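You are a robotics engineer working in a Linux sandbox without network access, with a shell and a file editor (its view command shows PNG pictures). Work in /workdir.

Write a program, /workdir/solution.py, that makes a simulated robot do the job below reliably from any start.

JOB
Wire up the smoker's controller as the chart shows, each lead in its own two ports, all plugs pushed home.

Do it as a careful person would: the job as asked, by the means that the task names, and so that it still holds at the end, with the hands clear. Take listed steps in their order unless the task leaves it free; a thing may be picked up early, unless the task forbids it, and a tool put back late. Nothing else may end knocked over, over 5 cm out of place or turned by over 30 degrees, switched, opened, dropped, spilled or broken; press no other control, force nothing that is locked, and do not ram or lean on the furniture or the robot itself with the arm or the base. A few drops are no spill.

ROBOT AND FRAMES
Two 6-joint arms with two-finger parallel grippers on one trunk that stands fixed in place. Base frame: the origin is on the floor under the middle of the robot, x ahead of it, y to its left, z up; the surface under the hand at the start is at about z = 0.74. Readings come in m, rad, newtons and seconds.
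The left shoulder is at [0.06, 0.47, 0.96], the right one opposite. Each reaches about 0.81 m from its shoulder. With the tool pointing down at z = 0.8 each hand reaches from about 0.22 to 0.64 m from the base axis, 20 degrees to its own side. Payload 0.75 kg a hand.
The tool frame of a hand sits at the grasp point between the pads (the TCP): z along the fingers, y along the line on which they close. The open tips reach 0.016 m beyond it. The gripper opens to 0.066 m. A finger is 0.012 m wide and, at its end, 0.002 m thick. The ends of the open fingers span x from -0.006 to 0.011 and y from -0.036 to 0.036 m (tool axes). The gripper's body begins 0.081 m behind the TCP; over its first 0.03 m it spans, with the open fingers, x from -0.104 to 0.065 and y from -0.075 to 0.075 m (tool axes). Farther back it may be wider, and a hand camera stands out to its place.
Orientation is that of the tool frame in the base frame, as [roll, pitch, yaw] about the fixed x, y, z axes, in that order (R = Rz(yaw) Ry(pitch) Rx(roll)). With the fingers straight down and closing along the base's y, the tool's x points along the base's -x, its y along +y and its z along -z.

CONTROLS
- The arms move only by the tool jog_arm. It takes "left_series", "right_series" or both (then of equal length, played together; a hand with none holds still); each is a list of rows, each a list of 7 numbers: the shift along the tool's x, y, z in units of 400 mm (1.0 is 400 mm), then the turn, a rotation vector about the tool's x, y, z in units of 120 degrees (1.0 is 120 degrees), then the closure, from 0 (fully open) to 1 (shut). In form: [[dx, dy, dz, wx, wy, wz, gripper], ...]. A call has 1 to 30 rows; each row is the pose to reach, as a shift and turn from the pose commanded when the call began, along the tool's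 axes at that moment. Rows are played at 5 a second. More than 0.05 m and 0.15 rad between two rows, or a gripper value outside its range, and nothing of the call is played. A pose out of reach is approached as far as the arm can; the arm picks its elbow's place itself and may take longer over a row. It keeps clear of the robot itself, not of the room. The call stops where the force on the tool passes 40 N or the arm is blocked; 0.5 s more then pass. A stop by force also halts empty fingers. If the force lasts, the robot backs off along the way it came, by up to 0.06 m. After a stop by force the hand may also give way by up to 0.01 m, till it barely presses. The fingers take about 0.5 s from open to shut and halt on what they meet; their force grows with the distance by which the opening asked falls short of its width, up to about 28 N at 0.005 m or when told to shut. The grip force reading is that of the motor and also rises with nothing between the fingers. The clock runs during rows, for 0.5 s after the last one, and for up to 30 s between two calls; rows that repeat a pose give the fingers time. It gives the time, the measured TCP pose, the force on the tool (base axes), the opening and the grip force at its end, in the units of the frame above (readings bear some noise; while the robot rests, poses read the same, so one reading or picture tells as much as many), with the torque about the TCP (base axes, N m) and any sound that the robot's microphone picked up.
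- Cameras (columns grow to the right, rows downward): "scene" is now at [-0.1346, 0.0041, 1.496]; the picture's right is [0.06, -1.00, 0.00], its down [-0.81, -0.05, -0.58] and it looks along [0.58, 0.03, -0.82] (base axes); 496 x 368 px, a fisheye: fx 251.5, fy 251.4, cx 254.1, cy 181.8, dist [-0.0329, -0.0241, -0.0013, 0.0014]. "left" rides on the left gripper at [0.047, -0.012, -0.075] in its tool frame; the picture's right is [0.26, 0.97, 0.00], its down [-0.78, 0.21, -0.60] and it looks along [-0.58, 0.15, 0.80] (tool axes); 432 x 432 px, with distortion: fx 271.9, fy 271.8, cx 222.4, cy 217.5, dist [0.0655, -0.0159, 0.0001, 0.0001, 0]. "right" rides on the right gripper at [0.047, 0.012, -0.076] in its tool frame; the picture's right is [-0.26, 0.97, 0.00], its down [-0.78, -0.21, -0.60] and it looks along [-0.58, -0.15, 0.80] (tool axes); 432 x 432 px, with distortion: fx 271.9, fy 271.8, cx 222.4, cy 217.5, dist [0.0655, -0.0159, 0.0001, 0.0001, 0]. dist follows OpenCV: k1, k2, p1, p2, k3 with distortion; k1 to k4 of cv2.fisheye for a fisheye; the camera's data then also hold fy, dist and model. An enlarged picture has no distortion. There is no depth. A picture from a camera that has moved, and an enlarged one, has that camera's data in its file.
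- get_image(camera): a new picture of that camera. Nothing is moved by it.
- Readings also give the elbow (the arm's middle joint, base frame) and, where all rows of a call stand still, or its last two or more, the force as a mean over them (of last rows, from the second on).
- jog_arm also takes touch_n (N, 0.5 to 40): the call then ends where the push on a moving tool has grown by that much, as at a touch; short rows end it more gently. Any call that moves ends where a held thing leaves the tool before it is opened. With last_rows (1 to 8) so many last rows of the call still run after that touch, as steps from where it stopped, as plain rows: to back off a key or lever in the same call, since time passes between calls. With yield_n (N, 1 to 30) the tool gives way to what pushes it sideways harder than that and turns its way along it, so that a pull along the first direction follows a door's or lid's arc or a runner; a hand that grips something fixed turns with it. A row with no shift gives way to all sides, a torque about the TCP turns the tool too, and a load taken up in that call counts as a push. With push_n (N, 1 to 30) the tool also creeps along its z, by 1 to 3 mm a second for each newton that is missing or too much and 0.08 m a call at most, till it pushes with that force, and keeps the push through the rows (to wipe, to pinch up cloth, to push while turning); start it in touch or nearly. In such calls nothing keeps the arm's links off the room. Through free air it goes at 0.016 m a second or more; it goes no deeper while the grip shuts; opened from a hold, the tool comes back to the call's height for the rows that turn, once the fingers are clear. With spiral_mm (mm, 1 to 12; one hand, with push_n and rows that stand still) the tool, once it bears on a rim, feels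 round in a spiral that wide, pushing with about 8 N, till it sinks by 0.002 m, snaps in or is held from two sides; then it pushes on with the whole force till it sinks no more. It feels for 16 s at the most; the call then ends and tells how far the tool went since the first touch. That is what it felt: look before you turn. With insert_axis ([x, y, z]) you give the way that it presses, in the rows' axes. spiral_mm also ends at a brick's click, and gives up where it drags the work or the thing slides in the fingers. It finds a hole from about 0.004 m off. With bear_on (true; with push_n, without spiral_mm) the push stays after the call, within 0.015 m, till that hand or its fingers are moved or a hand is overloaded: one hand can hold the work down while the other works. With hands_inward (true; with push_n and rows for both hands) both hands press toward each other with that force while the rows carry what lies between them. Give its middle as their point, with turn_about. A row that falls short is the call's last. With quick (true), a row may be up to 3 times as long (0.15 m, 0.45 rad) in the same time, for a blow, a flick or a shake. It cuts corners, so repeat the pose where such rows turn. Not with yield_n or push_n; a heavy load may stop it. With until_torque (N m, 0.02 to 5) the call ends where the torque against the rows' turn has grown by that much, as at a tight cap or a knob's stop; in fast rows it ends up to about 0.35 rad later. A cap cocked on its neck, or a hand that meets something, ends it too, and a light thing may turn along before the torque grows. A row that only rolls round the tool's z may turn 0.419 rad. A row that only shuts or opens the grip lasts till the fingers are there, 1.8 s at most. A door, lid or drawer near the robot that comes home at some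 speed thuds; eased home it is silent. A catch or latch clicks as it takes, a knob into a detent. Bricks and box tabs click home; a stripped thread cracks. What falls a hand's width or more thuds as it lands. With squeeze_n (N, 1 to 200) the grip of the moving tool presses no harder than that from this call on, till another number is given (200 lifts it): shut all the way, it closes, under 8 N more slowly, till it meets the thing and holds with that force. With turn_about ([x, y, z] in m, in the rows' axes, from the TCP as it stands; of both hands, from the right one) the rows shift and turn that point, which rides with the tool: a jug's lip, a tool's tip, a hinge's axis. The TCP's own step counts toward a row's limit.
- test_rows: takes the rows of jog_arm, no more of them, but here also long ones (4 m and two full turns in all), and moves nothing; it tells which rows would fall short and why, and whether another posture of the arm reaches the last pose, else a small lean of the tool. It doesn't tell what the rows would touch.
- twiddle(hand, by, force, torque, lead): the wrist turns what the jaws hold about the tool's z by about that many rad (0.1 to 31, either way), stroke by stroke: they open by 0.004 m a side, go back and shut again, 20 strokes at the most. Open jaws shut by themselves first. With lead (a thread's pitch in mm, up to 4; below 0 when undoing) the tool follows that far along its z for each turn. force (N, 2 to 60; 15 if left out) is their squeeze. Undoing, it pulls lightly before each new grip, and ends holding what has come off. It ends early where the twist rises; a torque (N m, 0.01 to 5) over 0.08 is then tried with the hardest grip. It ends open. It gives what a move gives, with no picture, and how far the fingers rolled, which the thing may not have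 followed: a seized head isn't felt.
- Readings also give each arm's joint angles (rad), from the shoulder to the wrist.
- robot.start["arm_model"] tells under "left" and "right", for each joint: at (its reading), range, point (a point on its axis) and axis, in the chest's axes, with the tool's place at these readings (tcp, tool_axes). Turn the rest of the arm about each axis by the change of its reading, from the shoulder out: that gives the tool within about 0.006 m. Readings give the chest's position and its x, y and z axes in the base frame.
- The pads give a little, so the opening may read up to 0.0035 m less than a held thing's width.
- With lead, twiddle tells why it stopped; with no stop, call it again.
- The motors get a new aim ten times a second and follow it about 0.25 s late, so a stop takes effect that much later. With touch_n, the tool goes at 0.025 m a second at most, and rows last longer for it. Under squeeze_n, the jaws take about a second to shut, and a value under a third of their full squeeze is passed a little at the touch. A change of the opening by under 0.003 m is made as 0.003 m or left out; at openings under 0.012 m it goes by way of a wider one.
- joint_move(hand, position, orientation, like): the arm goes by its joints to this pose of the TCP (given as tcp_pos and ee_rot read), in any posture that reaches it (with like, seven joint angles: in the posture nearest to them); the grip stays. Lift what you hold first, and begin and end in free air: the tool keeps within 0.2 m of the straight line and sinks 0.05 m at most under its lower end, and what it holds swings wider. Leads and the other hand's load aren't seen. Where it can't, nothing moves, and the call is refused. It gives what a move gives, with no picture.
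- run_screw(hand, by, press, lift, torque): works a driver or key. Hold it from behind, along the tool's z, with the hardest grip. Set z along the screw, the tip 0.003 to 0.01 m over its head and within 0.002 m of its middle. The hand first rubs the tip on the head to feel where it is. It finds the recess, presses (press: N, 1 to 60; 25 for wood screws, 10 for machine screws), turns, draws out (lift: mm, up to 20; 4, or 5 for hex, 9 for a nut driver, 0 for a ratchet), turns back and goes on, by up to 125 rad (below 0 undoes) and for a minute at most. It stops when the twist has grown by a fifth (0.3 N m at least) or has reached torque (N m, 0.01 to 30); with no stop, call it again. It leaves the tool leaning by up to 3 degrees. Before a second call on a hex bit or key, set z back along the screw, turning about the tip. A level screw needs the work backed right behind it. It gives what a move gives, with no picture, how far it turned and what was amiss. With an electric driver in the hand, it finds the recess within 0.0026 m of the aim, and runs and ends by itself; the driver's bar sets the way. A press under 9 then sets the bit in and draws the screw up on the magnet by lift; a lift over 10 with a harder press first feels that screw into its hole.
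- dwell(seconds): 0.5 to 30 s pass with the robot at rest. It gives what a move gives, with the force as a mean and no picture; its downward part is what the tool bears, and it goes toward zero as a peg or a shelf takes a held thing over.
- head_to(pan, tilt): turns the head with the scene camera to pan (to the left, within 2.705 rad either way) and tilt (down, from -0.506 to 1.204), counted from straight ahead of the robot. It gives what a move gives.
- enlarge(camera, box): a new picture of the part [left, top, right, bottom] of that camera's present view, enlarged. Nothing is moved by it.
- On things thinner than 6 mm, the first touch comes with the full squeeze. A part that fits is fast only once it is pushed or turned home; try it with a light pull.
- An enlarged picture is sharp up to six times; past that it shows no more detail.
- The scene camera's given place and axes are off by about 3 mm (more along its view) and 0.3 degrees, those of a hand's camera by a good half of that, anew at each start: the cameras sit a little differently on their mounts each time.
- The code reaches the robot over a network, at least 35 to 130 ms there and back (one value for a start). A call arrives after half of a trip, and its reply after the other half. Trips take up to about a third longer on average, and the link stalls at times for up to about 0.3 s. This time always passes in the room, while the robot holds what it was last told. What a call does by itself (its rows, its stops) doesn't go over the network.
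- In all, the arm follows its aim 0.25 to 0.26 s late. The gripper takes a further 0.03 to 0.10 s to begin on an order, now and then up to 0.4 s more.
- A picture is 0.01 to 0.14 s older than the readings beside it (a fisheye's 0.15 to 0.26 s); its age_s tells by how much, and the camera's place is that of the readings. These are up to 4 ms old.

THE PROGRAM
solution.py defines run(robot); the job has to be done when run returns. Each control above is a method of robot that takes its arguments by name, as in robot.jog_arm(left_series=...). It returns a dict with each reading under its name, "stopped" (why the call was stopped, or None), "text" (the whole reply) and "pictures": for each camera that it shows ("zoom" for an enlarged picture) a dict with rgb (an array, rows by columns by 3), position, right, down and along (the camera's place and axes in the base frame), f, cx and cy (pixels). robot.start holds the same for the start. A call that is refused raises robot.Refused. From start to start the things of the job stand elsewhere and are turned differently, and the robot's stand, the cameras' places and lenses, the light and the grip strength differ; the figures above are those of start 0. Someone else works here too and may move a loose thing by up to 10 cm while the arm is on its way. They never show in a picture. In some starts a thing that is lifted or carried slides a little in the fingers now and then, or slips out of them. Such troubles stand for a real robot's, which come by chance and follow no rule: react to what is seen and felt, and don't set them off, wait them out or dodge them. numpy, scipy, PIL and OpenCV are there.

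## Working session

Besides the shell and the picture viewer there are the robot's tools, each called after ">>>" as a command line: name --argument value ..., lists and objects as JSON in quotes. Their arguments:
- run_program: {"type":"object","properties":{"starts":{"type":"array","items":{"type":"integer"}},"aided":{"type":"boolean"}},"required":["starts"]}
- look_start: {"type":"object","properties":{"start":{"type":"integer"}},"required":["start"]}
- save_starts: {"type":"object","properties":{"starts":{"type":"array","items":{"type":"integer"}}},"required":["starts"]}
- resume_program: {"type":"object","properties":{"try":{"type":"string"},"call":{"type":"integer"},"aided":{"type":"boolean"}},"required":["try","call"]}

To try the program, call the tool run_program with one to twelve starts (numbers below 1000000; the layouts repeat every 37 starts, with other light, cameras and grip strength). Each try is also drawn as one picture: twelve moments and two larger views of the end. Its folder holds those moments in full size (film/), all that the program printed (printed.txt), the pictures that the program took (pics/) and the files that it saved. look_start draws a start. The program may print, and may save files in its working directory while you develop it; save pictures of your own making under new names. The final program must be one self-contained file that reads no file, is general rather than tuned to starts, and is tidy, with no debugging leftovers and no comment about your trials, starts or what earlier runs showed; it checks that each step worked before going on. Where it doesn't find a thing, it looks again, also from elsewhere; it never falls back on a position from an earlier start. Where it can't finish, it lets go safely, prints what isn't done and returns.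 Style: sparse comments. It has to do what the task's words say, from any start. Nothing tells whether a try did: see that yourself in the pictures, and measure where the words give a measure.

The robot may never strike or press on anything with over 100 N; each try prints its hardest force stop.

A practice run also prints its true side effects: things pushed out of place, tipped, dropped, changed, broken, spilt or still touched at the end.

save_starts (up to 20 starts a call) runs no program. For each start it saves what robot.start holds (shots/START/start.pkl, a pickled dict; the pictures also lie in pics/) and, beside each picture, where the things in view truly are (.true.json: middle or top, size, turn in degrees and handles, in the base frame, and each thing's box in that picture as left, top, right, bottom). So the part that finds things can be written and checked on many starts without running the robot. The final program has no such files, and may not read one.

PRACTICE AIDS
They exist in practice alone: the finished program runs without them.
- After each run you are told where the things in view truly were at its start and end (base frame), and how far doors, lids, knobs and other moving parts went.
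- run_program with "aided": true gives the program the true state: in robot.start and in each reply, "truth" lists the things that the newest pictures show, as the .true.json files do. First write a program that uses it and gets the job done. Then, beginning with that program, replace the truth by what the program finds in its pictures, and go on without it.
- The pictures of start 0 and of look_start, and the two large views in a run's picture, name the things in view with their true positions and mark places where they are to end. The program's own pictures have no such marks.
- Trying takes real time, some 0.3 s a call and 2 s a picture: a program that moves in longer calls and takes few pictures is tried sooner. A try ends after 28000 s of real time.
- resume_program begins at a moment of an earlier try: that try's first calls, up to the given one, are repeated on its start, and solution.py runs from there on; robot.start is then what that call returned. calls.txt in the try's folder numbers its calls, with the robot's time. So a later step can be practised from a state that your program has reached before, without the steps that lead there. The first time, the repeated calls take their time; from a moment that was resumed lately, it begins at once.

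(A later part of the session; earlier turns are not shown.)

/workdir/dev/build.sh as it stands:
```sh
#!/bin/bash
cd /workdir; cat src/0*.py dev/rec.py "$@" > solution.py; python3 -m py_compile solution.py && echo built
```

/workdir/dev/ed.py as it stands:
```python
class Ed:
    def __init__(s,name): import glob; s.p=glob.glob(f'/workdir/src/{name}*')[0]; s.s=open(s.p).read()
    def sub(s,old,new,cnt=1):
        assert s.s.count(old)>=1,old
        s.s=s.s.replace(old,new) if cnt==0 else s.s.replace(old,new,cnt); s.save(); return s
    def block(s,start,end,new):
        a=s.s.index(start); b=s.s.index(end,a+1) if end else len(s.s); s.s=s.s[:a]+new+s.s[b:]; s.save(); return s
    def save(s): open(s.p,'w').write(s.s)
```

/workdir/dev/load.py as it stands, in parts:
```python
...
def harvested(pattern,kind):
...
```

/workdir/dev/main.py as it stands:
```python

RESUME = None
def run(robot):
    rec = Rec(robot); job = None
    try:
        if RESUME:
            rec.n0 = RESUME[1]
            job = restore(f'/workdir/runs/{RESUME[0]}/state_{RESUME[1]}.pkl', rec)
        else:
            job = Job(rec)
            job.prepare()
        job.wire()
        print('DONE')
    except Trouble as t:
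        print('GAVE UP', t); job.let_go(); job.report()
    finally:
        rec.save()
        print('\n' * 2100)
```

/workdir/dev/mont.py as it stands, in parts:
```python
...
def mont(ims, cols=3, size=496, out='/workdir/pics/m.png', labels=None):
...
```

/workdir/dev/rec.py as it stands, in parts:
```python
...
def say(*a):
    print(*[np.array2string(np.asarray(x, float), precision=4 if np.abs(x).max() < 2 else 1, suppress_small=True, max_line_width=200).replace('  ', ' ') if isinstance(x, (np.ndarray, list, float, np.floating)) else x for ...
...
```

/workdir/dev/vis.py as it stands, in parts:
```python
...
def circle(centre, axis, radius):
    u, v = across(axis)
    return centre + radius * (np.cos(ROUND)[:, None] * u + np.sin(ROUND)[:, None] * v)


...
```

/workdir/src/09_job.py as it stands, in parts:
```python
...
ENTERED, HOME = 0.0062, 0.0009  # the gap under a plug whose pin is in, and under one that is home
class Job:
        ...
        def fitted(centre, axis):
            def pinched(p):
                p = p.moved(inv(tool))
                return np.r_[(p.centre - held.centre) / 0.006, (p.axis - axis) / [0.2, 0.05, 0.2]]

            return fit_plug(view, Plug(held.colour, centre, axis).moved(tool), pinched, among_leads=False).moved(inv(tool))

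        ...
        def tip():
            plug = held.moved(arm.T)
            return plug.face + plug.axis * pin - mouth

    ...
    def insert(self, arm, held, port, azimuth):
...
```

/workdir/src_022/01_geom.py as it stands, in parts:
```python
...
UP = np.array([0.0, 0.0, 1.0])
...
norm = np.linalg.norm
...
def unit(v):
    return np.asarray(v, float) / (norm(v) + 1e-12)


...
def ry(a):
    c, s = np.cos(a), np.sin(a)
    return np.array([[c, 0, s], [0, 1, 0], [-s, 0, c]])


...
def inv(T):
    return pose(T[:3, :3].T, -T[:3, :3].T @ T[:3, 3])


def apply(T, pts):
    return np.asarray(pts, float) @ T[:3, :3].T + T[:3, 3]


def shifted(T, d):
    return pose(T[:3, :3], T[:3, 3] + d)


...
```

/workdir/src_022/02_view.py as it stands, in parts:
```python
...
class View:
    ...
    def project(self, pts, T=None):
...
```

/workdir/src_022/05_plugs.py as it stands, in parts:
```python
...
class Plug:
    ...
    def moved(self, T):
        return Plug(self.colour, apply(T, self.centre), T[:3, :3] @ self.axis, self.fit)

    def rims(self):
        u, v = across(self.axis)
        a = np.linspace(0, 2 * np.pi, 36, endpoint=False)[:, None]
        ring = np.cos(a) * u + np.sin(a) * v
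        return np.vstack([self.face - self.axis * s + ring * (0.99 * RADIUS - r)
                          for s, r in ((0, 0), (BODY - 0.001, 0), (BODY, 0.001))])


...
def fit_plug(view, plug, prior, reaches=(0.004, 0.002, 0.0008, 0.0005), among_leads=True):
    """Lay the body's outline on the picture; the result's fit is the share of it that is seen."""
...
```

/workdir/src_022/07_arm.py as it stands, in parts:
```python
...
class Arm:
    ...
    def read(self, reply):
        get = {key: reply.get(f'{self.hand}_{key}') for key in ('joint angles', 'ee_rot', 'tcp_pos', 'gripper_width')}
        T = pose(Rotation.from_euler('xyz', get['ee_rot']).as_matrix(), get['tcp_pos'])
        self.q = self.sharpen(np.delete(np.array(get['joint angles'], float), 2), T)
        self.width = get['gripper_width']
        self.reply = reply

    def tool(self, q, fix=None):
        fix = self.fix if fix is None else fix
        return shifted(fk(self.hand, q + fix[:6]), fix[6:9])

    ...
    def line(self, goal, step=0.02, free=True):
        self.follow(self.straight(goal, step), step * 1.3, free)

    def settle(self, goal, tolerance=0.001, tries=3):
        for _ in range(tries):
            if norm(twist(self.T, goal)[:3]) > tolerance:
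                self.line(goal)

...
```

View /workdir/pics/m.png

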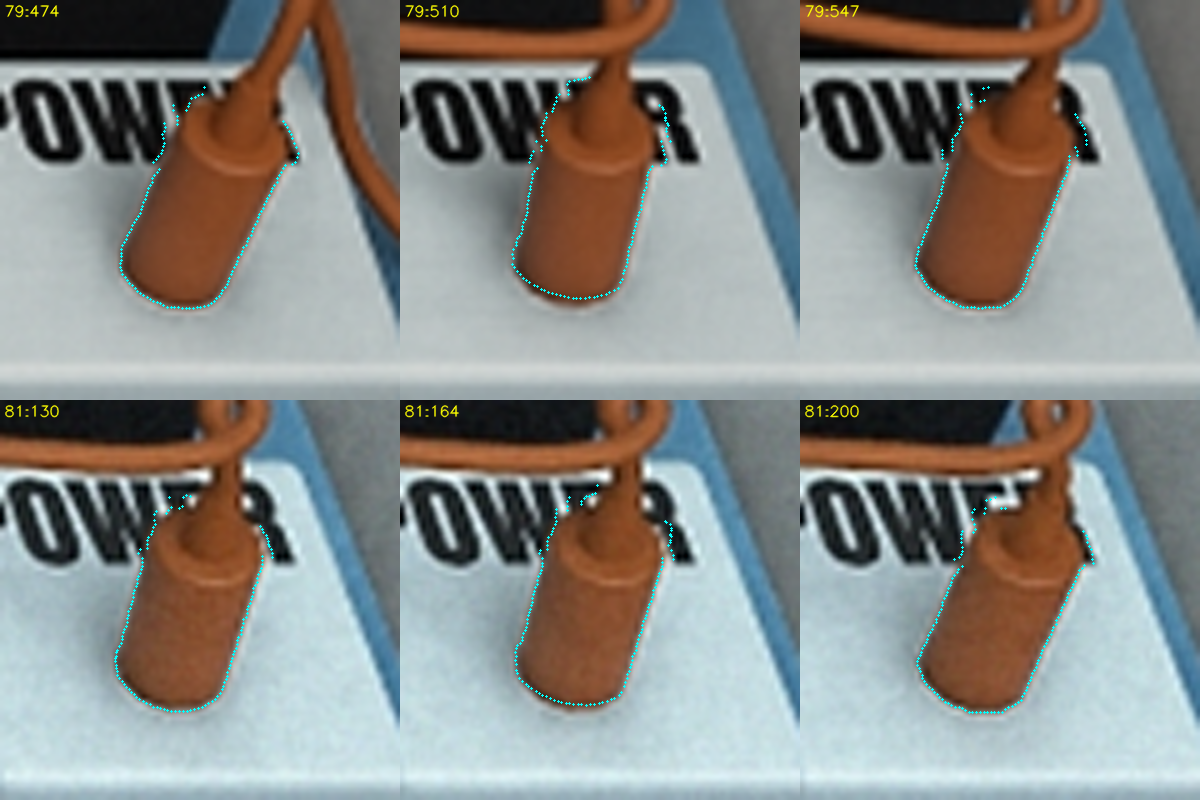

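```bash
cd /workdir; cat > /tmp/p.py <<'E'
import sys; sys.path.insert(0,'/workdir/dev')
from ed import Ed
e=Ed('09')
e.sub("""                seen = max((fit_plug(view, Plug(colour, place + UP * z, -UP), in_port, (0.002, 0.001, 0.0005))
                            for z in (0, 0.004, 0.008)), key=lambda p: p.fit)
""","""                fits = [fit_plug(view, Plug(colour, place + UP * z, -UP), in_port, (0.002, 0.001, 0.0005)) for z in (0, 0.004, 0.008)]
                seen = next(p for p in fits if p.fit > max(other.fit for other in fits) - 0.06)
""")
e.sub("""                    usual = np.median(before or 0.0005)
                    if height > max(usual + (0.0012 if upset else 0.002 if seen.fit > 0.65 else 0.003), 0.0006):
""","""                    usual = max(np.median(before or 0.0005), -0.0004)
                    if height > usual + (0.0012 if upset else 0.002 if seen.fit > 0.65 else 0.003):
""")
e.sub("np.clip(-1.3 * (np.median(touches or -0.001) + 0.001), -0.003, 0.003)","np.clip(-1.3 * (np.median(touches or GIVE) - GIVE), -0.003, 0.003)")
e.sub("ENTERED, HOME =","GIVE = -0.0005  # how far below the lid a pin that rests on it is read to be\nENTERED, HOME =")
e.sub("norm((spots - tip())[..., :2], axis=2) / 0.0014","norm((spots - 0.6 * tip() - 0.4 * aim)[..., :2], axis=2) / 0.0014")
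e.sub("""        arm.settle(goal, 0.0015, 1)
        say(' down'""","""        if arm.borne < TOUCH:
            arm.settle(goal, 0.0015, 1)
        if arm.borne > TOUCH:
            arm.line(shifted(arm.T, UP * 0.0012), free=False)
        say(' down'""")
e.sub("ENTERED, HOME =","TOUCH = 9.5  # the upward force that tells of the fingertips on the table\nENTERED, HOME =")
e=Ed('07')
e.sub("('joint angles', 'ee_rot', 'tcp_pos', 'gripper_width')}","('joint angles', 'ee_rot', 'tcp_pos', 'gripper_width', 'force')}")
e.sub("        self.width = get['gripper_width']\n","        self.width, self.borne = get['gripper_width'], get['force'][2]\n")
E
python3 /tmp/p.py; grep -h '^ down' runs/02[123]_start*/printed.txt | sed 's/.*\[\(.*\)\]$/\1/' | awk '{print int($3+100)-100}' | sort -n | uniq -c | awk '{printf "%s:%s ",$2,$1}'; echo; tail -3 /tmp/harv.txt; python3 - <<'E'
import pickle,glob,numpy as np
for f in sorted(glob.glob('/workdir/dev/h_02[123]_*.pkl')):
    for e in pickle.load(open(f,'rb')):
        if e['kind']=='in_hand' and e['seen'] and e['seen'][3]<0.5: print(f[15:-4],e['n'],e['given'][0],np.round(e['given'][1]*1000,1),np.round(e['seen'][1]*1000,1),round(e['seen'][3],2))
E
```

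```text
-12:2 -11:3 -10:9 -9:22 -8:17 -7:14 -6:12 -5:3 -4:2 2:6 3:12 4:47 5:64 6:64 7:31 8:27 9:15 10:13 11:16 12:6 13:3 14:3 15:2 16:4 17:1 18:1 19:1 22:1 23:1 28:1 
Trying again: the right arm stopped in row 1 (right hand): the force on the tool passed its limit at 40 N (the readings are from after the stop); the commanded pose is now the measured one.
97 585 86.59035301208496
100 577 82.97422528266907
021_1 84 green [ 3.5  0.4 11.7] [ 3.7  0.5 11.3] 0.49
021_1 139 green [ 3.5  0.4 11.9] [ 3.5  0.4 12.1] 0.48
021_6 345 purple [ 5.   0.1 13.1] [ 5.  -0.  12.4] 0.48
023_74 352 green [ 0.   0.  10.5] [-0.8 -0.3  9.3] 0.49
023_78 226 green [ 2.1 -0.6 10.3] [ 2.2 -0.  10.1] 0.49
023_78 231 green [ 2.2 -0.  10.1] [2.5 0.2 9.2] 0.48
```

```bash
cd /workdir; sleep 240; tail -2 /tmp/harv.txt; cat > /tmp/p.py <<'E'
import sys; sys.path.insert(0,'/workdir/dev')
from ed import Ed
e=Ed('09')
e.sub("def fitted(centre, axis):","def fitted(centre, axis, among_leads=False):")
e.sub("pinched, among_leads=False).moved(inv(tool))","pinched, among_leads=among_leads).moved(inv(tool))")
e.sub("""        say(' in hand'""","""        if seen.fit < 0.52 and norm(seen.centre - held.centre) > 0.002:  # another lead may hide one of its ends
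            seen = max(fitted(held.centre, held.axis, True), seen, key=lambda p: p.fit - 30 * norm(p.centre - held.centre))
        say(' in hand'""")
E
python3 /tmp/p.py; python3 dev/ev.py in_hand '023_83'; python3 dev/ev.py in_hand '021_[16]'
```

```text
Trying again: the yellow plug has moved.
87 497 80.43069362640381
```

```bash
cd /workdir; cat dev/load.py | head -30; cat > /tmp/a.py <<'E'
exec(open('/workdir/dev/load.py').read())
from types import SimpleNamespace as NS
from mont import mont
ims=[]
for e in harvested('023_83','in_hand'):
    if 470<e['n']<500:
        v=e['view']; held=e['given']; tool=e['tool']
        def pinched(p):
            p = p.moved(inv(tool))
            return np.r_[(p.centre - held.centre) / 0.006, (p.axis - held.axis) / [0.2, 0.05, 0.2]]
        for al in (False,True):
            r=fit_plug(v,held.moved(tool),pinched,among_leads=al); print(e['n'],al,np.round(held.centre*1000,1),np.round(r.moved(inv(tool)).centre*1000,1),r.fit)
            img=v.rgb[...,::-1].copy()
            for p in v.dbg: cv2.circle(img,tuple(np.int32(p)),2,(0,255,0),-1)
            cv2.polylines(img,[cv2.convexHull(np.int32(v.project(r.rims())))],True,(255,255,255)); ims.append(img[...,::-1])
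mont(ims,6,300)
E
python3 /tmp/a.py
```

```text
import sys, pickle, glob, time; sys.path.insert(0,'/workdir/dev')
from mont import mont
for _f in sorted(glob.glob('/workdir/src/0*.py')): exec(compile(open(_f).read(),_f,'exec'))
np.set_printoptions(precision=4,suppress=True,linewidth=170)
exec(open('/workdir/dev/rec.py').read())
def record(run): return pickle.load(open(glob.glob(f'/workdir/runs/{run}')[0]+'/log.pkl','rb'))
class Feed:
    "serves the recorded reply number i to whatever is asked"
    def __init__(s,L): s.L=L; s.start=Rec.unpack(s,L[0][2]); s.i=0
    def __getattr__(s,n): return lambda **k: Rec.unpack(s,s.L[s.i][2])
def hand_view(job,i):
    L=job.robot.L; arm=job.arms[L[i][1]['camera']]
    j=max(k for k in range(i) if 'left_tcp_pos' in L[k][2]); arm.read(L[j][2]); job.robot.i=i
    return arm.look() if L[i][0]=='get_image' else arm.look(np.array([[0,0,0.]]))
def replay_board(run):
    L=record(run); rec=Rec(None,glob.glob(f'/workdir/runs/{run}')[0]+'/log.pkl',10**6); job=Job(rec); job.find_board()
    job.robot=Feed(L)
    for a in job.arms.values(): a.robot=job.robot
    return job,L
def old_board(s):
    L=record(f'011_start{s}'); wide=View(L[0]['pic']); white=white_point(wide.rgb)
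    V=[View(e['pic']) for e in L]
    b=Board(spot_board(wide)[1],V[1:4])
    for v in V: v.white=white; v.T=v.given@b.camera_error
    return b,V,L
def harvested(pattern,kind):
    out=[]
    for f in sorted(glob.glob(f'/workdir/dev/h_{pattern}.pkl')):
        for e in pickle.load(open(f,'rb')):
            if e['kind']==kind:
471 False [ 3.  -0.1 11.1] [ 2.9 -0.  11.3] 0.64375
471 True [ 3.  -0.1 11.1] [ 2.9 -0.  11.3] 0.60625
476 False [ 2.9 -0.  11.4] [ 2.3 -0.1 12. ] 0.3625
476 True [ 2.9 -0.  11.4] [ 2.3 -0.1 11.9] 0.3125
487 False [-1.8 -0.1  9.9] [-2.4 -0.1  9.7] 0.39375
487 True [-1.8 -0.1  9.9] [-1.8 -0.1  9.9] 0.2375
499 False [-2.3 -0.1  9.7] [-2.9 -0.1  9. ] 0.40625
499 True [-2.3 -0.1  9.7] [-2.4 -0.1  9.9] 0.2375
```

View /workdir/pics/m.png

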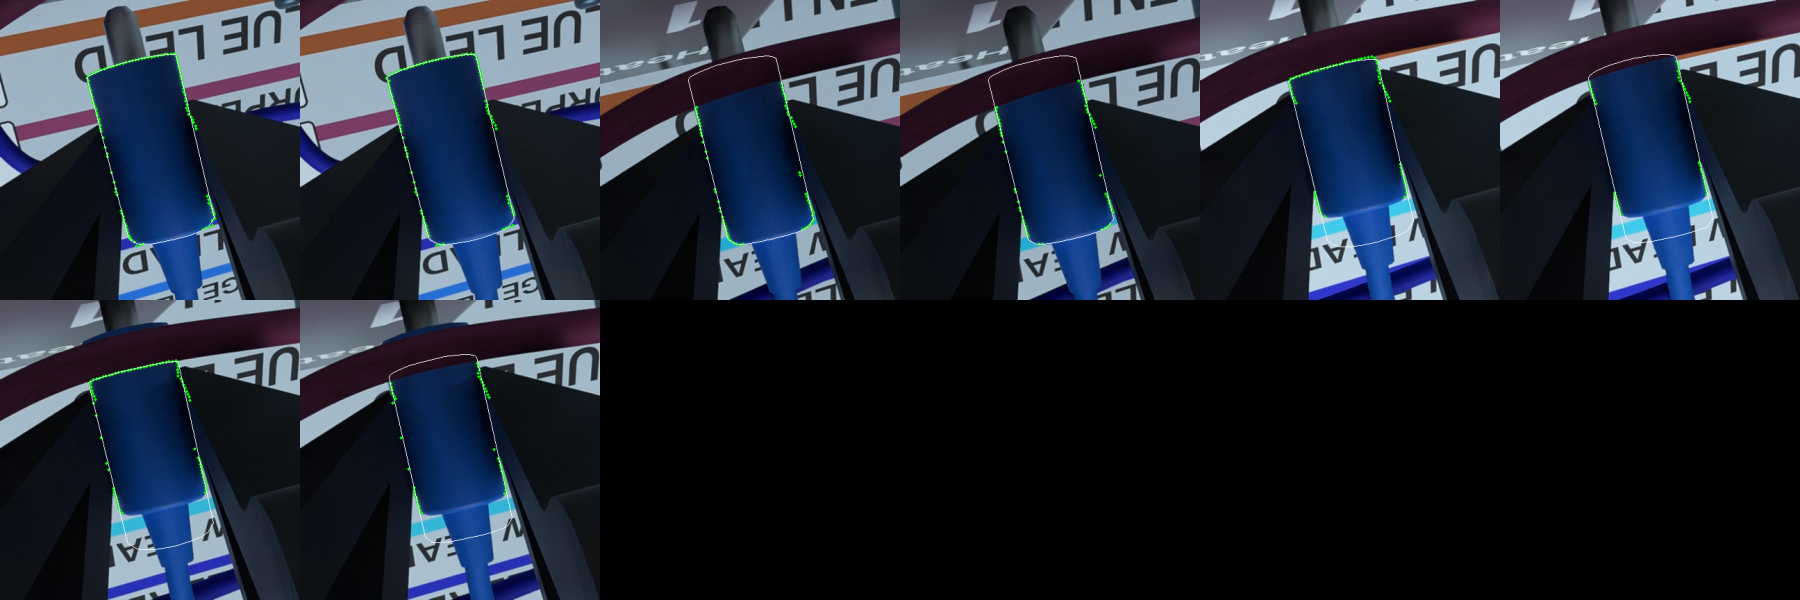

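```bash
cd /workdir; cat > /tmp/p.py <<'E'
import sys; sys.path.insert(0,'/workdir/dev')
from ed import Ed
e=Ed('09')
e.block("        tool, fits = arm.tool(view.q), []","        say(' in hand'","""        tool = arm.tool(view.q)

        def fitted(centre, axis):
            def pinched(p):
                p = p.moved(inv(tool))
                return np.r_[(p.centre - held.centre) / 0.006, (p.axis - axis) / [0.2, 0.05, 0.2]]

            return fit_plug(view, Plug(held.colour, centre, axis).moved(tool), pinched, among_leads=among_leads).moved(inv(tool))

        def likely(p):
            return p.fit - 0.6 * norm(p.axis - held.axis) - 12 * norm(p.centre - held.centre)

        for among_leads in (False, True):
            fits = []
            for slide, turn in ((0, 0), (0.005, 0), (-0.005, 0), (0, 0.3), (0, -0.3), (0.01, 0), (-0.01, 0)):
                fits.append(fitted(held.centre + held.axis * slide, ry(turn) @ held.axis))
                if fits[-1].fit > 0.55 and norm(fits[-1].centre - held.centre - held.axis * slide) < 0.002:
                    break
            seen = max(fits, key=likely)
            # a lean toward the camera has nearly the outline of the same lean away from it
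            line = unit((seen.centre - apply(inv(tool), view.eye)) * [1, 0, 1])
            seen = max(seen, fitted(seen.centre, seen.axis - 2 * line * (seen.axis @ line)), key=likely)
            if seen.fit > 0.5 or norm(seen.centre - held.centre) < 0.002:
                break
""")
E
python3 /tmp/p.py; python3 dev/ev.py in_hand '023_83'; python3 dev/ev.py in_hand '023_7[48]'; dev/build.sh dev/main.py
```

```text
023_83 476 ora [ 2.9 -0.  11.4] t26 0.00 | [-1.8 -0.1  9.9] t28 0.44 -> [ 2.3 -0.1 11.9] t29 0.34
023_83 539 ora [-3.2 -0.1  9.3] t30 0.00 | [-1.5 -0.2 11.8] t34 0.40 -> [ 1.  -0.2 13.1] t36 0.35
built
```

>>> run_program --starts '[12,13,14,15,16,17,18,19,20,21,22,23]'

```text
start 12: the program ran to its end; ended at 718 s after 528 calls; force stops 0; side effects: none; picture: runs/025_start12/film.png
truly, at the start (base frame, m): red lead middle [0.453, 0.219, 0.743]; red plug middle [0.447, 0.385, 0.747], turned 6.0 degrees; red plug middle [0.459, 0.054, 0.747], turned 9.0 degrees; orange lead middle [0.402, -0.261, 0.743]; orange plug middle [0.413, -0.096, 0.747], turned 6.0 degrees; orange plug middle [0.39, -0.426, 0.747], turned -1.0 degrees; purple lead middle [0.296, 0.207, 0.743]; purple plug middle [0.318, 0.043, 0.747], turned 11.0 degrees; yellow lead middle [0.404, 0.217, 0.743]; yellow plug middle [0.411, 0.385, 0.747], turned 7.0 degrees; yellow plug middle [0.397, 0.049, 0.747], turned 1.0 degrees; green lead middle [0.287, -0.24, 0.743]; green plug middle [0.301, -0.073, 0.747], turned -1.0 degrees; green plug middle [0.272, -0.407, 0.747], turned 2.0 degrees; blue lead middle [0.35, -0.201, 0.743]; blue plug middle [0.349, -0.036, 0.747], turned 2.0 degrees
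truly, at the end (base frame, m): red lead middle [0.507, 0.201, 0.84]; red plug middle [0.516, 0.063, 0.814], turned 2.0 degrees; orange lead middle [0.516, 0.194, 0.882]; purple lead middle [0.497, 0.102, 0.838]; purple plug middle [0.504, 0.17, 0.798], turned -145.0 degrees; yellow lead middle [0.51, -0.078, 0.836]; yellow plug middle [0.503, -0.15, 0.795], turned 169.0 degrees; green lead middle [0.546, -0.156, 0.827]; green plug middle [0.503, -0.225, 0.796], turned 52.0 degrees; green plug middle [0.516, -0.078, 0.812], turned -3.0 degrees; blue lead middle [0.513, -0.173, 0.852]; blue plug middle [0.503, -0.299, 0.797], turned -22.0 degrees
.2 10.8] [ 0.8 25.1] 0.0138
  push 12 [-0.5 0.5 3. ] [ 6.2 2.4 18.8] 
  push 16 [-1.3026 0.0872 -1.098 ] [ 5. -1. 20.8] snap
 stands 0.8438 [-0.6954 -0.1044 0.0704]
 seated True [-0.6954 -0.1044 0.0704] [ 0.0116 0.0076 -0.9999]
MARK 525 t 717
inspect 1:0.83/-0.7 0:0.76/0.2 2:0.66/0.2 11:0.57/-0.5 10:0.79/-1.1 6:0.69/0.3 7:0.64/-0.2 9:0.79/-0.8 8:0.86/-0.6 4:0.80/-0.3 5:0.74/-0.5 3:0.84/-1.0
DONE

start 13: the program ran to its end; ended at 971 s after 698 calls; force stops 0; side effects: none; picture: runs/025_start13/film.png
truly, at the start (base frame, m): red lead middle [0.31, 0.234, 0.743]; red plug middle [0.293, 0.399, 0.747], turned 10.0 degrees; red plug middle [0.327, 0.07, 0.747], turned 13.0 degrees; orange lead middle [0.374, -0.18, 0.743]; orange plug middle [0.353, -0.016, 0.747], turned 17.0 degrees; orange plug middle [0.396, -0.344, 0.747], turned 11.0 degrees; purple lead middle [0.231, 0.251, 0.743]; yellow lead middle [0.4, 0.278, 0.743]; yellow plug middle [0.376, 0.113, 0.747], turned -10.0 degrees; green lead middle [0.239, -0.196, 0.743]; green plug middle [0.255, -0.363, 0.747], turned 13.0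 degrees; blue lead middle [0.284, -0.186, 0.743]; blue plug middle [0.308, -0.35, 0.747], turned 163.0 degrees; wiring chart middle [0.72, -0.042, 0.873], turned -81.0 degrees
truly, at the end (base frame, m): red lead middle [0.473, 0.191, 0.844]; red plug middle [0.453, 0.319, 0.798], turned -152.0 degrees; orange lead middle [0.483, 0.18, 0.823]; orange plug middle [0.466, 0.097, 0.814], turned 19.0 degrees; purple lead middle [0.452, 0.097, 0.833]; purple plug middle [0.453, 0.17, 0.798], turned -130.0 degrees; yellow lead middle [0.467, -0.055, 0.849]; yellow plug middle [0.453, -0.15, 0.795], turned 109.0 degrees; yellow plug middle [0.466, 0.027, 0.812], turned 165.0 degrees; green lead middle [0.455, -0.174, 0.833]; green plug middle [0.466, -0.078, 0.812], turned 134.0 degrees; green plug middle [0.453, -0.225, 0.795], turned 149.0 degrees; blue lead middle [0.466, -0.171, 0.847]; blue plug middle [0.453, -0.299, 0.797], turned 164.0 degrees
 0.7 6. ] [ 6.8 -8.7 7.9] 
  push 11 [1.5 1. 3.7] [ 5.7 -9.5 15.6] 
  push 15 [ 1.4121 0.9812 -0.4007] [-0.1 6. 20.9] snap
 stands 0.5687 [-0.0034 0.1529 -0.7475]
 seated True [-0.0034 0.1529 -0.7475] [-0.0111 -0.0113 -0.9999]
MARK 695 t 970
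inspect 0:0.79/0.1 1:0.86/-0.3 2:0.68/-0.1 7:0.64/-0.3 10:0.77/-0.6 6:0.73/-0.4 8:0.87/-0.6 11:0.81/-0.2 9:0.75/-1.0 5:0.82/0.1 3:0.86/-0.7 4:0.71/-0.2
DONE

start 14: the program ran to its end; ended at 719 s after 520 calls; force stops 0; side effects: none; picture: runs/025_start14/film.png
truly, at the start (base frame, m): red lead middle [0.319, 0.212, 0.743]; red plug middle [0.319, 0.046, 0.747], turned 7.0 degrees; orange lead middle [0.351, -0.313, 0.743]; orange plug middle [0.349, -0.147, 0.747], turned 10.0 degrees; orange plug middle [0.352, -0.479, 0.747], turned 4.0 degrees; purple lead middle [0.246, 0.251, 0.743]; purple plug middle [0.236, 0.417, 0.747], turned 13.0 degrees; purple plug middle [0.255, 0.086, 0.747], turned 6.0 degrees; yellow lead middle [0.365, 0.149, 0.743]; yellow plug middle [0.365, 0.317, 0.747], turned 10.0 degrees; yellow plug middle [0.365, -0.019, 0.747], turned 3.0 degrees; green lead middle [0.245, -0.326, 0.743]; green plug middle [0.244, -0.158, 0.747], turned 4.0 degrees; green plug middle [0.245, -0.494, 0.747], turned 7.0 degrees; blue lead middle [0.309, -0.295, 0.743]; blue plug middle [0.308, -0.129, 0.747], turned 3.0 degrees
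truly, at the end (base frame, m): red lead middle [0.463, 0.151, 0.838]; red plug middle [0.466, 0.014, 0.815], turned 42.0 degrees; orange lead middle [0.472, 0.145, 0.881]; purple lead middle [0.451, 0.049, 0.831]; purple plug middle [0.454, 0.121, 0.798], turned -128.0 degrees; yellow lead middle [0.482, -0.116, 0.881]; yellow plug middle [0.466, -0.022, 0.812], turned -21.0 degrees; yellow plug middle [0.453, -0.2, 0.795], turned 156.0 degrees; green lead middle [0.447, -0.224, 0.84]; green plug middle [0.453, -0.275, 0.795], turned -53.0 degrees; green plug middle [0.466, -0.127, 0.812], turned -120.0 degrees; blue lead middle [0.461, -0.222, 0.849]; blue plug middle [0.453, -0.349, 0.798], turned -6.0 degrees
0.5 7.9] [ 6.7 5.1 10.3] 
  push 11 [0.8 0.6 2.7] [ 1.4 -3.1 14.7] 
  push 15 [-0.0277 0.2815 -1.9486] [ 0.3 -2.1 19.9] snap
 stands 0.7875 [ 0.9279 -0.0103 -0.7031]
 seated True [ 0.9279 -0.0103 -0.7031] [-0.0104 0.0023 -0.9999]
MARK 517 t 718
inspect 0:0.73/0.4 1:0.84/-0.4 2:0.68/0.3 7:0.64/0.1 6:0.86/-0.3 10:0.82/-0.5 9:0.85/-0.1 8:0.87/-0.2 11:0.84/-0.1 5:0.82/0.9 3:0.82/-0.0 4:0.81/0.7
DONE

start 15: the program ran to its end; ended at 809 s after 610 calls; force stops 0; side effects: none; picture: runs/025_start15/film.png
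truly, at the start (base frame, m): red lead middle [0.359, 0.206, 0.743]; red plug middle [0.376, 0.371, 0.747], turned -1.0 degrees; red plug middle [0.341, 0.042, 0.747], turned 2.0 degrees; orange lead middle [0.406, -0.304, 0.743]; orange plug middle [0.421, -0.139, 0.747], turned 5.0 degrees; orange plug middle [0.391, -0.469, 0.747], turned -2.0 degrees; purple lead middle [0.385, 0.269, 0.744]; purple plug middle [0.335, 0.427, 0.747], turned 18.0 degrees; purple plug middle [0.434, 0.111, 0.748], turned -149.0 degrees; yellow lead middle [0.418, 0.172, 0.743]; yellow plug middle [0.425, 0.34, 0.747], turned 6.0 degrees; yellow plug middle [0.41, 0.004, 0.747], turned 2.0 degrees; green lead middle [0.264, -0.3, 0.743]; green plug middle [0.256, -0.133, 0.747], turned 6.0 degrees; green plug middle [0.271, -0.468, 0.747], turned 10.0 degrees; blue lead middle [0.345, -0.246, 0.743]
truly, at the end (base frame, m): red lead middle [0.52, 0.144, 0.845]; red plug middle [0.503, 0.269, 0.797], turned 124.0 degrees; orange lead middle [0.511, 0.144, 0.882]; purple lead middle [0.503, 0.049, 0.832]; purple plug middle [0.515, -0.057, 0.815], turned -41.0 degrees; yellow lead middle [0.521, -0.118, 0.885]; yellow plug middle [0.503, -0.2, 0.795], turned 137.0 degrees; green lead middle [0.517, -0.184, 0.883]; green plug middle [0.516, -0.128, 0.812], turned 6.0 degrees; green plug middle [0.503, -0.275, 0.795], turned -141.0 degrees; blue lead middle [0.508, -0.221, 0.854]; blue plug middle [0.503, -0.349, 0.798], turned -16.0 degrees
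dab [-1.  0.5] [ 0.7 0.1 -2.4]
  push 7 [-0.1 -1.  5. ] [4. 1.9 9. ] 
  push 11 [-0.7776 -0.9775 -1.4082] [ 6.6 4. 13.7] snap
 stands 0.8875 [-0.5859 -0.1854 -0.2652]
 seated True [-0.5859 -0.1854 -0.2652] [ 0.0124 0.0024 -0.9999]
MARK 607 t 808
inspect 0:0.76/0.1 1:0.85/-0.3 2:0.69/0.1 11:0.82/0.2 10:0.81/-1.1 7:0.85/0.0 6:0.57/-0.5 9:0.76/-1.1 8:0.86/-0.4 4:0.81/0.4 5:0.83/0.9 3:0.81/-0.2
DONE

start 16: the program ran to its end; ended at 734 s after 532 calls; force stops 0; side effects: none; picture: runs/025_start16/film.png
truly, at the start (base frame, m): red lead middle [0.307, 0.178, 0.743]; red plug middle [0.286, 0.342, 0.747], turned 12.0 degrees; red plug middle [0.326, 0.013, 0.747], turned 14.0 degrees; orange lead middle [0.306, -0.235, 0.743]; orange plug middle [0.29, -0.07, 0.747], turned 15.0 degrees; orange plug middle [0.32, -0.4, 0.747], turned 8.0 degrees; purple lead middle [0.228, 0.136, 0.743]; purple plug middle [0.246, -0.028, 0.747], turned 9.0 degrees; yellow lead middle [0.36, 0.087, 0.743]; yellow plug middle [0.37, 0.255, 0.747], turned 7.0 degrees; yellow plug middle [0.35, -0.08, 0.747], turned 0.0 degrees; green lead middle [0.249, -0.319, 0.743]; green plug middle [0.231, -0.152, 0.747], turned 10.0 degrees; green plug middle [0.266, -0.486, 0.747], turned 13.0 degrees; blue lead middle [0.382, -0.333, 0.743]; blue plug middle [0.331, -0.175, 0.747], turned 20.0 degrees
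truly, at the end (base frame, m): red lead middle [0.462, 0.102, 0.839]; red plug middle [0.466, -0.036, 0.815], turned -3.0 degrees; orange lead middle [0.5, 0.082, 0.86]; orange plug middle [0.465, -0.003, 0.815], turned 23.0 degrees; purple lead middle [0.455, -0.003, 0.84]; purple plug middle [0.454, 0.07, 0.798], turned -142.0 degrees; yellow lead middle [0.485, -0.167, 0.877]; yellow plug middle [0.466, -0.072, 0.812], turned -29.0 degrees; yellow plug middle [0.453, -0.25, 0.795], turned 169.0 degrees; green lead middle [0.459, -0.276, 0.829]; green plug middle [0.466, -0.178, 0.812], turned 129.0 degrees; green plug middle [0.453, -0.325, 0.795], turned 139.0 degrees; blue lead middle [0.459, -0.274, 0.852]; blue plug middle [0.453, -0.399, 0.798], turned -27.0 degrees
3 -0.1 6. ] [ 5.8 -7.8 9.5] 
  push 11 [-0.2 0.  3.7] [ 0.7 2.4 16.5] 
  push 15 [-1.2014 0.0706 -0.9486] [ 1.9 -0.3 20.3] snap
 stands 0.7188 [-0.9232 0.5107 -0.3317]
 seated True [-0.9232 0.5107 -0.3317] [-0.0004 -0.003 -1.  ]
MARK 529 t 732
inspect 0:0.85/0.8 1:0.81/0.1 2:0.63/0.8 11:0.82/-0.3 10:0.82/-1.3 7:0.72/-0.1 6:0.68/-0.9 8:0.85/-0.3 9:0.86/-0.4 4:0.61/-0.4 5:0.74/0.0 3:0.82/-0.8
DONE

start 17: the program ran to its end; ended at 838 s after 604 calls; force stops 1, the hardest at 40 N; side effects: none; picture: runs/025_start17/film.png
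truly, at the start (base frame, m): red lead middle [0.487, 0.222, 0.743]; red plug middle [0.502, 0.057, 0.747], turned 12.0 degrees; orange lead middle [0.413, -0.232, 0.743]; orange plug middle [0.409, -0.066, 0.747], turned 11.0 degrees; orange plug middle [0.417, -0.398, 0.747], turned 5.0 degrees; purple lead middle [0.389, 0.164, 0.744]; purple plug middle [0.397, 0.33, 0.747], turned 177.0 degrees; purple plug middle [0.381, -0.001, 0.747], turned -4.0 degrees; yellow lead middle [0.384, 0.101, 0.743]; yellow plug middle [0.436, 0.261, 0.747], turned -11.0 degrees; yellow plug middle [0.332, -0.059, 0.747], turned -14.0 degrees; green lead middle [0.365, -0.332, 0.743]; green plug middle [0.357, -0.165, 0.747], turned 7.0 degrees; green plug middle [0.373, -0.5, 0.747], turned 10.0 degrees; blue lead middle [0.432, -0.3, 0.743]; blue plug middle [0.428, -0.134, 0.747], turned 3.0 degrees
truly, at the end (base frame, m): red lead middle [0.561, 0.102, 0.84]; red plug middle [0.553, 0.218, 0.798], turned 45.0 degrees; orange lead middle [0.559, 0.102, 0.857]; orange plug middle [0.566, -0.008, 0.824], turned -155.0 degrees; purple lead middle [0.547, -0.039, 0.844]; purple plug middle [0.552, 0.069, 0.798], turned -176.0 degrees; yellow lead middle [0.555, -0.177, 0.824]; green lead middle [0.549, -0.278, 0.837]; green plug middle [0.553, -0.325, 0.795], turned -33.0 degrees; blue lead middle [0.556, -0.281, 0.841]; blue plug middle [0.553, -0.398, 0.798], turned 153.0 degrees
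s
survey
options
survey ora0:0.518/0.171/-138/0.85
options
survey
options
survey
options
survey red0:0.675/0.314/-96/0.69
options
survey
options
survey
options
survey
options
survey
options
survey
options
survey yel0:0.584/-0.228/60/0.52
options
GAVE UP no way was found to take what is left
Not done: the orange plug is not home in its box.
Not done: the orange plug is not home in the controller.

start 18: the program ran to its end; ended at 810 s after 552 calls; force stops 0; side effects: none; picture: runs/025_start18/film.png
truly, at the start (base frame, m): red lead middle [0.427, 0.196, 0.745]; red plug middle [0.388, 0.357, 0.747], turned 13.0 degrees; red plug middle [0.463, 0.035, 0.747], turned -167.0 degrees; orange lead middle [0.422, -0.195, 0.743]; orange plug middle [0.405, -0.03, 0.747], turned 16.0 degrees; orange plug middle [0.439, -0.36, 0.747], turned 9.0 degrees; purple lead middle [0.269, 0.221, 0.743]; purple plug middle [0.279, 0.386, 0.747], turned 6.0 degrees; purple plug middle [0.259, 0.055, 0.747], turned 0.0 degrees; yellow lead middle [0.427, 0.27, 0.743]; yellow plug middle [0.398, 0.105, 0.747], turned -7.0 degrees; green lead middle [0.31, -0.056, 0.743]; green plug middle [0.318, 0.112, 0.747], turned 3.0 degrees; green plug middle [0.301, -0.224, 0.747], turned 9.0 degrees; blue lead middle [0.334, -0.127, 0.745]; blue plug middle [0.296, 0.034, 0.748], turned 11.0 degrees
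truly, at the end (base frame, m): red lead middle [0.513, 0.25, 0.837]; red plug middle [0.503, 0.368, 0.798], turned 24.0 degrees; red plug middle [0.516, 0.113, 0.814], turned 64.0 degrees; orange lead middle [0.499, 0.237, 0.834]; orange plug middle [0.503, 0.295, 0.797], turned 28.0 degrees; purple lead middle [0.502, 0.145, 0.832]; yellow lead middle [0.504, -0.027, 0.828]; yellow plug middle [0.503, -0.1, 0.795], turned 132.0 degrees; green lead middle [0.496, -0.125, 0.843]; green plug middle [0.503, -0.175, 0.795], turned -38.0 degrees; green plug middle [0.516, -0.028, 0.812], turned -175.0 degrees; blue lead middle [0.512, -0.131, 0.84]; blue plug middle [0.503, -0.248, 0.798], turned 143.0 degrees
.] [ 1.6243 -0.9946 -0.5323]
  push 7 [ 1.1 -0.3 5.3] [ 4.5 -4.2 11.7] 
  push 11 [ 0.6244 -0.3579 0.0142] [-1.3 5.1 15. ] snap
 stands 0.525 [ 0.9868 -0.1876 0.1998]
 seated True [ 0.9868 -0.1876 0.1998] [-0.0071 -0.0026 -1.  ]
MARK 549 t 809
inspect 0:0.63/0.2 2:0.57/-0.5 1:0.73/-0.6 10:0.56/-0.9 11:0.71/0.0 7:0.69/-0.2 8:0.84/-0.5 9:0.86/-0.7 6:0.56/0.6 5:0.68/0.9 4:0.65/-0.9 3:0.69/-0.3
DONE

start 19: the program ran to its end; ended at 696 s after 479 calls; force stops 0; side effects: none; picture: runs/025_start19/film.png
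truly, at the start (base frame, m): red lead middle [0.406, 0.274, 0.744]; red plug middle [0.459, 0.117, 0.747], turned -170.0 degrees; orange lead middle [0.459, -0.194, 0.743]; orange plug middle [0.454, -0.029, 0.747], turned 12.0 degrees; orange plug middle [0.464, -0.36, 0.747], turned 5.0 degrees; purple lead middle [0.371, 0.071, 0.743]; purple plug middle [0.328, 0.231, 0.747], turned 25.0 degrees; purple plug middle [0.413, -0.089, 0.747], turned 18.0 degrees; yellow lead middle [0.415, 0.185, 0.743]; yellow plug middle [0.415, 0.353, 0.747], turned 8.0 degrees; yellow plug middle [0.415, 0.017, 0.747], turned 3.0 degrees; green lead middle [0.375, -0.328, 0.743]; green plug middle [0.331, -0.166, 0.747], turned 19.0 degrees; green plug middle [0.418, -0.491, 0.747], turned 22.0 degrees; blue lead middle [0.289, -0.269, 0.743]; blue plug middle [0.264, -0.105, 0.747], turned 11.0 degrees
truly, at the end (base frame, m): red lead middle [0.51, 0.151, 0.84]; red plug middle [0.516, 0.013, 0.814], turned 50.0 degrees; orange lead middle [0.459, -0.194, 0.743]; orange plug middle [0.464, -0.36, 0.747], turned 5.0 degrees; purple lead middle [0.508, 0.048, 0.842]; yellow lead middle [0.539, -0.109, 0.854]; green lead middle [0.542, -0.206, 0.879]; green plug middle [0.503, -0.275, 0.795], turned -178.0 degrees; blue lead middle [0.507, -0.23, 0.84]; blue plug middle [0.503, -0.348, 0.798], turned 165.0 degrees
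s
survey
options
survey
options
survey
options
survey
options
survey
options
survey
options
survey ora0:0.465/-0.366/-84/0.85
options
survey ora0:0.455/-0.034/90/0.93
options
survey
options
survey
options
survey ora0:0.455/-0.031/90/0.96
options
GAVE UP no way was found to take what is left
Not done: the orange plug is not home in its box.
Not done: the orange plug is not home in the controller.

start 20: the program ran to its end; ended at 631 s after 461 calls; force stops 0; side effects: none; picture: runs/025_start20/film.png
truly, at the start (base frame, m): red lead middle [0.204, 0.131, 0.743]; red plug middle [0.204, 0.297, 0.747], turned 4.0 degrees; orange lead middle [0.357, -0.287, 0.743]; orange plug middle [0.375, -0.122, 0.747], turned 4.0 degrees; orange plug middle [0.339, -0.451, 0.747], turned -3.0 degrees; purple lead middle [0.264, 0.128, 0.743]; purple plug middle [0.238, 0.292, 0.747], turned 19.0 degrees; purple plug middle [0.289, -0.036, 0.747], turned 12.0 degrees; yellow lead middle [0.38, 0.131, 0.743]; yellow plug middle [0.386, 0.299, 0.747], turned 8.0 degrees; yellow plug middle [0.373, -0.037, 0.747], turned 1.0 degrees; green lead middle [0.227, -0.306, 0.743]; blue lead middle [0.293, -0.266, 0.743]; blue plug middle [0.322, -0.103, 0.747], turned -8.0 degrees; wiring chart middle [0.73, -0.162, 0.873], turned -96.0 degrees
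truly, at the end (base frame, m): red lead middle [0.204, 0.131, 0.743]; red plug middle [0.203, -0.034, 0.747], turned 7.0 degrees; orange lead middle [0.469, 0.144, 0.882]; orange plug middle [0.454, 0.195, 0.797], turned 25.0 degrees; orange plug middle [0.465, 0.047, 0.815], turned -156.0 degrees; purple lead middle [0.448, 0.048, 0.837]; purple plug middle [0.453, 0.12, 0.797], turned -152.0 degrees; yellow lead middle [0.48, -0.117, 0.882]; green lead middle [0.447, -0.224, 0.848]; green plug middle [0.453, -0.275, 0.795], turned -40.0 degrees; green plug middle [0.466, -0.128, 0.812], turned -117.0 degrees; blue lead middle [0.467, -0.22, 0.841]; blue plug middle [0.453, -0.349, 0.798], turned -15.0 degrees; blue plug middle [0.466, -0.093, 0.814], turned 169.0 degrees
ey
options
survey
options
survey red0:0.205/0.297/90/0.91
options
survey red0:0.202/-0.033/-90/0.85
options
survey
options
survey
options
survey red0:0.205/-0.033/-90/0.92
options
survey
options
survey
options
survey red0:0.206/-0.033/-90/0.87
options
GAVE UP no way was found to take what is left
Not done: the red plug is not home in its box.
Not done: the red plug is not home in the controller.

start 21: the program ran to its end; ended at 873 s after 612 calls; force stops 0; side effects: none; picture: runs/025_start21/film.png
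truly, at the start (base frame, m): red lead middle [0.358, 0.221, 0.743]; red plug middle [0.372, 0.387, 0.747], turned -1.0 degrees; red plug middle [0.343, 0.056, 0.747], turned 2.0 degrees; orange lead middle [0.415, -0.265, 0.743]; orange plug middle [0.415, -0.099, 0.747], turned 8.0 degrees; orange plug middle [0.415, -0.431, 0.747], turned 3.0 degrees; purple lead middle [0.303, 0.218, 0.743]; purple plug middle [0.289, 0.053, 0.747], turned -2.0 degrees; yellow lead middle [0.47, 0.245, 0.743]; yellow plug middle [0.508, 0.409, 0.747], turned -6.0 degrees; yellow plug middle [0.463, 0.076, 0.747], turned -5.0 degrees; green lead middle [0.288, -0.242, 0.743]; green plug middle [0.301, -0.075, 0.747], turned -1.0 degrees; green plug middle [0.274, -0.41, 0.747], turned 2.0 degrees; blue lead middle [0.353, -0.32, 0.743]; blue plug middle [0.361, -0.155, 0.747], turned -1.0 degrees
truly, at the end (base frame, m): red lead middle [0.523, 0.147, 0.845]; red plug middle [0.503, 0.269, 0.797], turned 176.0 degrees; orange lead middle [0.55, 0.131, 0.862]; orange plug middle [0.516, 0.047, 0.814], turned 21.0 degrees; purple lead middle [0.493, 0.051, 0.842]; purple plug middle [0.504, 0.12, 0.798], turned -153.0 degrees; yellow lead middle [0.523, -0.128, 0.879]; yellow plug middle [0.503, -0.2, 0.795], turned 135.0 degrees; green lead middle [0.519, -0.182, 0.878]; green plug middle [0.516, -0.128, 0.812], turned 35.0 degrees; green plug middle [0.503, -0.275, 0.795], turned -140.0 degrees; blue lead middle [0.507, -0.224, 0.85]; blue plug middle [0.503, -0.35, 0.797], turned -20.0 degrees
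 [0. 0.] [ 0.2 -0.5 -2.4]
  push 7 [-0.2 -0.8 6.5] [ 2.3 0.7 10.1] 
  push 11 [-0.9086 -0.9056 -0.2469] [ 6.6 2.3 13.4] snap
 stands 0.8938 [-0.2918 -0.2596 -0.4666]
 seated True [-0.2918 -0.2596 -0.4666] [ 0.005  0.0045 -1.  ]
MARK 609 t 872
inspect 0:0.79/-0.3 1:0.85/-0.7 2:0.69/0.3 11:0.82/0.2 10:0.84/-0.7 7:0.64/0.0 6:0.74/-0.4 9:0.86/-0.1 8:0.87/-0.2 4:0.83/-0.2 5:0.79/-0.2 3:0.82/-0.5
DONE

start 22: the program ran to its end; ended at 864 s after 626 calls; force stops 0; side effects: none; picture: runs/025_start22/film.png
truly, at the start (base frame, m): red lead middle [0.419, 0.132, 0.743]; red plug middle [0.429, 0.297, 0.747], turned 4.0 degrees; red plug middle [0.406, -0.033, 0.747], turned 4.0 degrees; orange lead middle [0.509, -0.427, 0.743]; orange plug middle [0.481, -0.263, 0.747], turned 20.0 degrees; purple lead middle [0.422, 0.2, 0.744]; purple plug middle [0.355, 0.352, 0.747], turned -156.0 degrees; purple plug middle [0.491, 0.05, 0.748], turned 16.0 degrees; yellow lead middle [0.465, 0.085, 0.743]; yellow plug middle [0.465, 0.253, 0.747], turned 16.0 degrees; yellow plug middle [0.465, -0.083, 0.747], turned 3.0 degrees; green lead middle [0.449, -0.494, 0.743]; green plug middle [0.439, -0.327, 0.747], turned 7.0 degrees; green plug middle [0.458, -0.662, 0.747], turned 10.0 degrees; blue lead middle [0.39, -0.376, 0.743]; blue plug middle [0.389, -0.21, 0.747], turned 2.0 degrees
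truly, at the end (base frame, m): red lead middle [0.556, 0.05, 0.841]; red plug middle [0.566, -0.087, 0.815], turned 47.0 degrees; orange lead middle [0.579, -0.002, 0.869]; purple lead middle [0.57, -0.088, 0.862]; purple plug middle [0.566, -0.158, 0.814], turned -176.0 degrees; yellow lead middle [0.568, -0.195, 0.872]; yellow plug middle [0.566, -0.123, 0.812], turned 117.0 degrees; yellow plug middle [0.553, -0.3, 0.795], turned -134.0 degrees; green lead middle [0.599, -0.307, 0.831]; green plug middle [0.553, -0.375, 0.795], turned 56.0 degrees; green plug middle [0.566, -0.228, 0.812], turned -10.0 degrees; blue lead middle [0.557, -0.323, 0.853]; blue plug middle [0.553, -0.449, 0.798], turned -18.0 degrees
3.7] [ 2.6 2.3 22.2] 
 in hand 1 0.5813 [ 0.7 0.6 15.6] [ 0.9 40.9] 0.0136
  push 12 [-0.8807 0.0523 -0.5937] [ 7.5 6.9 16.6] snap
 stands 0.7063 [-0.5859 0.1256 -0.3996]
 seated True [-0.5859 0.1256 -0.3996] [-0.0057 0.0033 -1.  ]
MARK 623 t 863
inspect 1:0.74/0.0 2:0.84/-0.3 0:0.74/0.6 11:0.82/0.1 10:0.77/-1.0 6:0.82/1.1 9:0.84/-0.1 7:0.85/-0.0 8:0.81/-0.3 4:0.77/0.1 5:0.76/0.4 3:0.79/0.1
DONE

start 23: the program ran to its end; ended at 754 s after 536 calls; force stops 0; side effects: none; picture: runs/025_start23/film.png
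truly, at the start (base frame, m): red lead middle [0.322, 0.204, 0.743]; red plug middle [0.314, 0.37, 0.747], turned 7.0 degrees; red plug middle [0.329, 0.039, 0.747], turned 9.0 degrees; orange lead middle [0.429, -0.303, 0.75]; orange plug middle [0.412, -0.135, 0.747], turned 11.0 degrees; orange plug middle [0.47, -0.461, 0.747], turned 15.0 degrees; purple lead middle [0.249, 0.241, 0.743]; purple plug middle [0.24, 0.406, 0.747], turned 13.0 degrees; purple plug middle [0.259, 0.076, 0.747], turned 6.0 degrees; yellow lead middle [0.378, 0.152, 0.743]; yellow plug middle [0.386, 0.32, 0.747], turned 7.0 degrees; yellow plug middle [0.371, -0.015, 0.747], turned 0.0 degrees; green lead middle [0.257, -0.163, 0.743]; green plug middle [0.285, 0.002, 0.747], turned -6.0 degrees; green plug middle [0.228, -0.329, 0.747], turned -3.0 degrees; blue lead middle [0.376, -0.251, 0.743]
truly, at the end (base frame, m): red lead middle [0.462, 0.15, 0.836]; red plug middle [0.466, 0.014, 0.815], turned 64.0 degrees; orange lead middle [0.453, 0.139, 0.838]; purple lead middle [0.444, 0.046, 0.832]; purple plug middle [0.453, 0.12, 0.797], turned -136.0 degrees; yellow lead middle [0.463, -0.128, 0.836]; yellow plug middle [0.466, -0.023, 0.812], turned -36.0 degrees; yellow plug middle [0.453, -0.201, 0.795], turned 149.0 degrees; green lead middle [0.45, -0.228, 0.846]; green plug middle [0.453, -0.275, 0.795], turned -33.0 degrees; green plug middle [0.466, -0.128, 0.812], turned -168.0 degrees; blue lead middle [0.457, -0.224, 0.851]; blue plug middle [0.453, -0.35, 0.797], turned -12.0 degrees
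0.2 6.9] [ 1.7 0. 10.4] 
  push 11 [ 0.8 -0.2 4.2] [ 3.5 0.1 14.8] 
  push 15 [ 0.0319 -0.0941 -0.6607] [-2.4 6.2 19.6] snap
 stands 0.6562 [ 0.9283 -0.1143 -0.1198]
 seated True [ 0.9283 -0.1143 -0.1198] [-0.0037 -0.0143 -0.9999]
MARK 533 t 752
inspect 0:0.74/0.2 2:0.66/-0.2 1:0.74/-0.6 11:0.68/0.3 10:0.75/-0.7 8:0.86/0.2 7:0.55/0.5 9:0.78/-0.4 6:0.85/0.0 4:0.71/-0.3 5:0.75/0.0 3:0.82/-0.7
DONE
```

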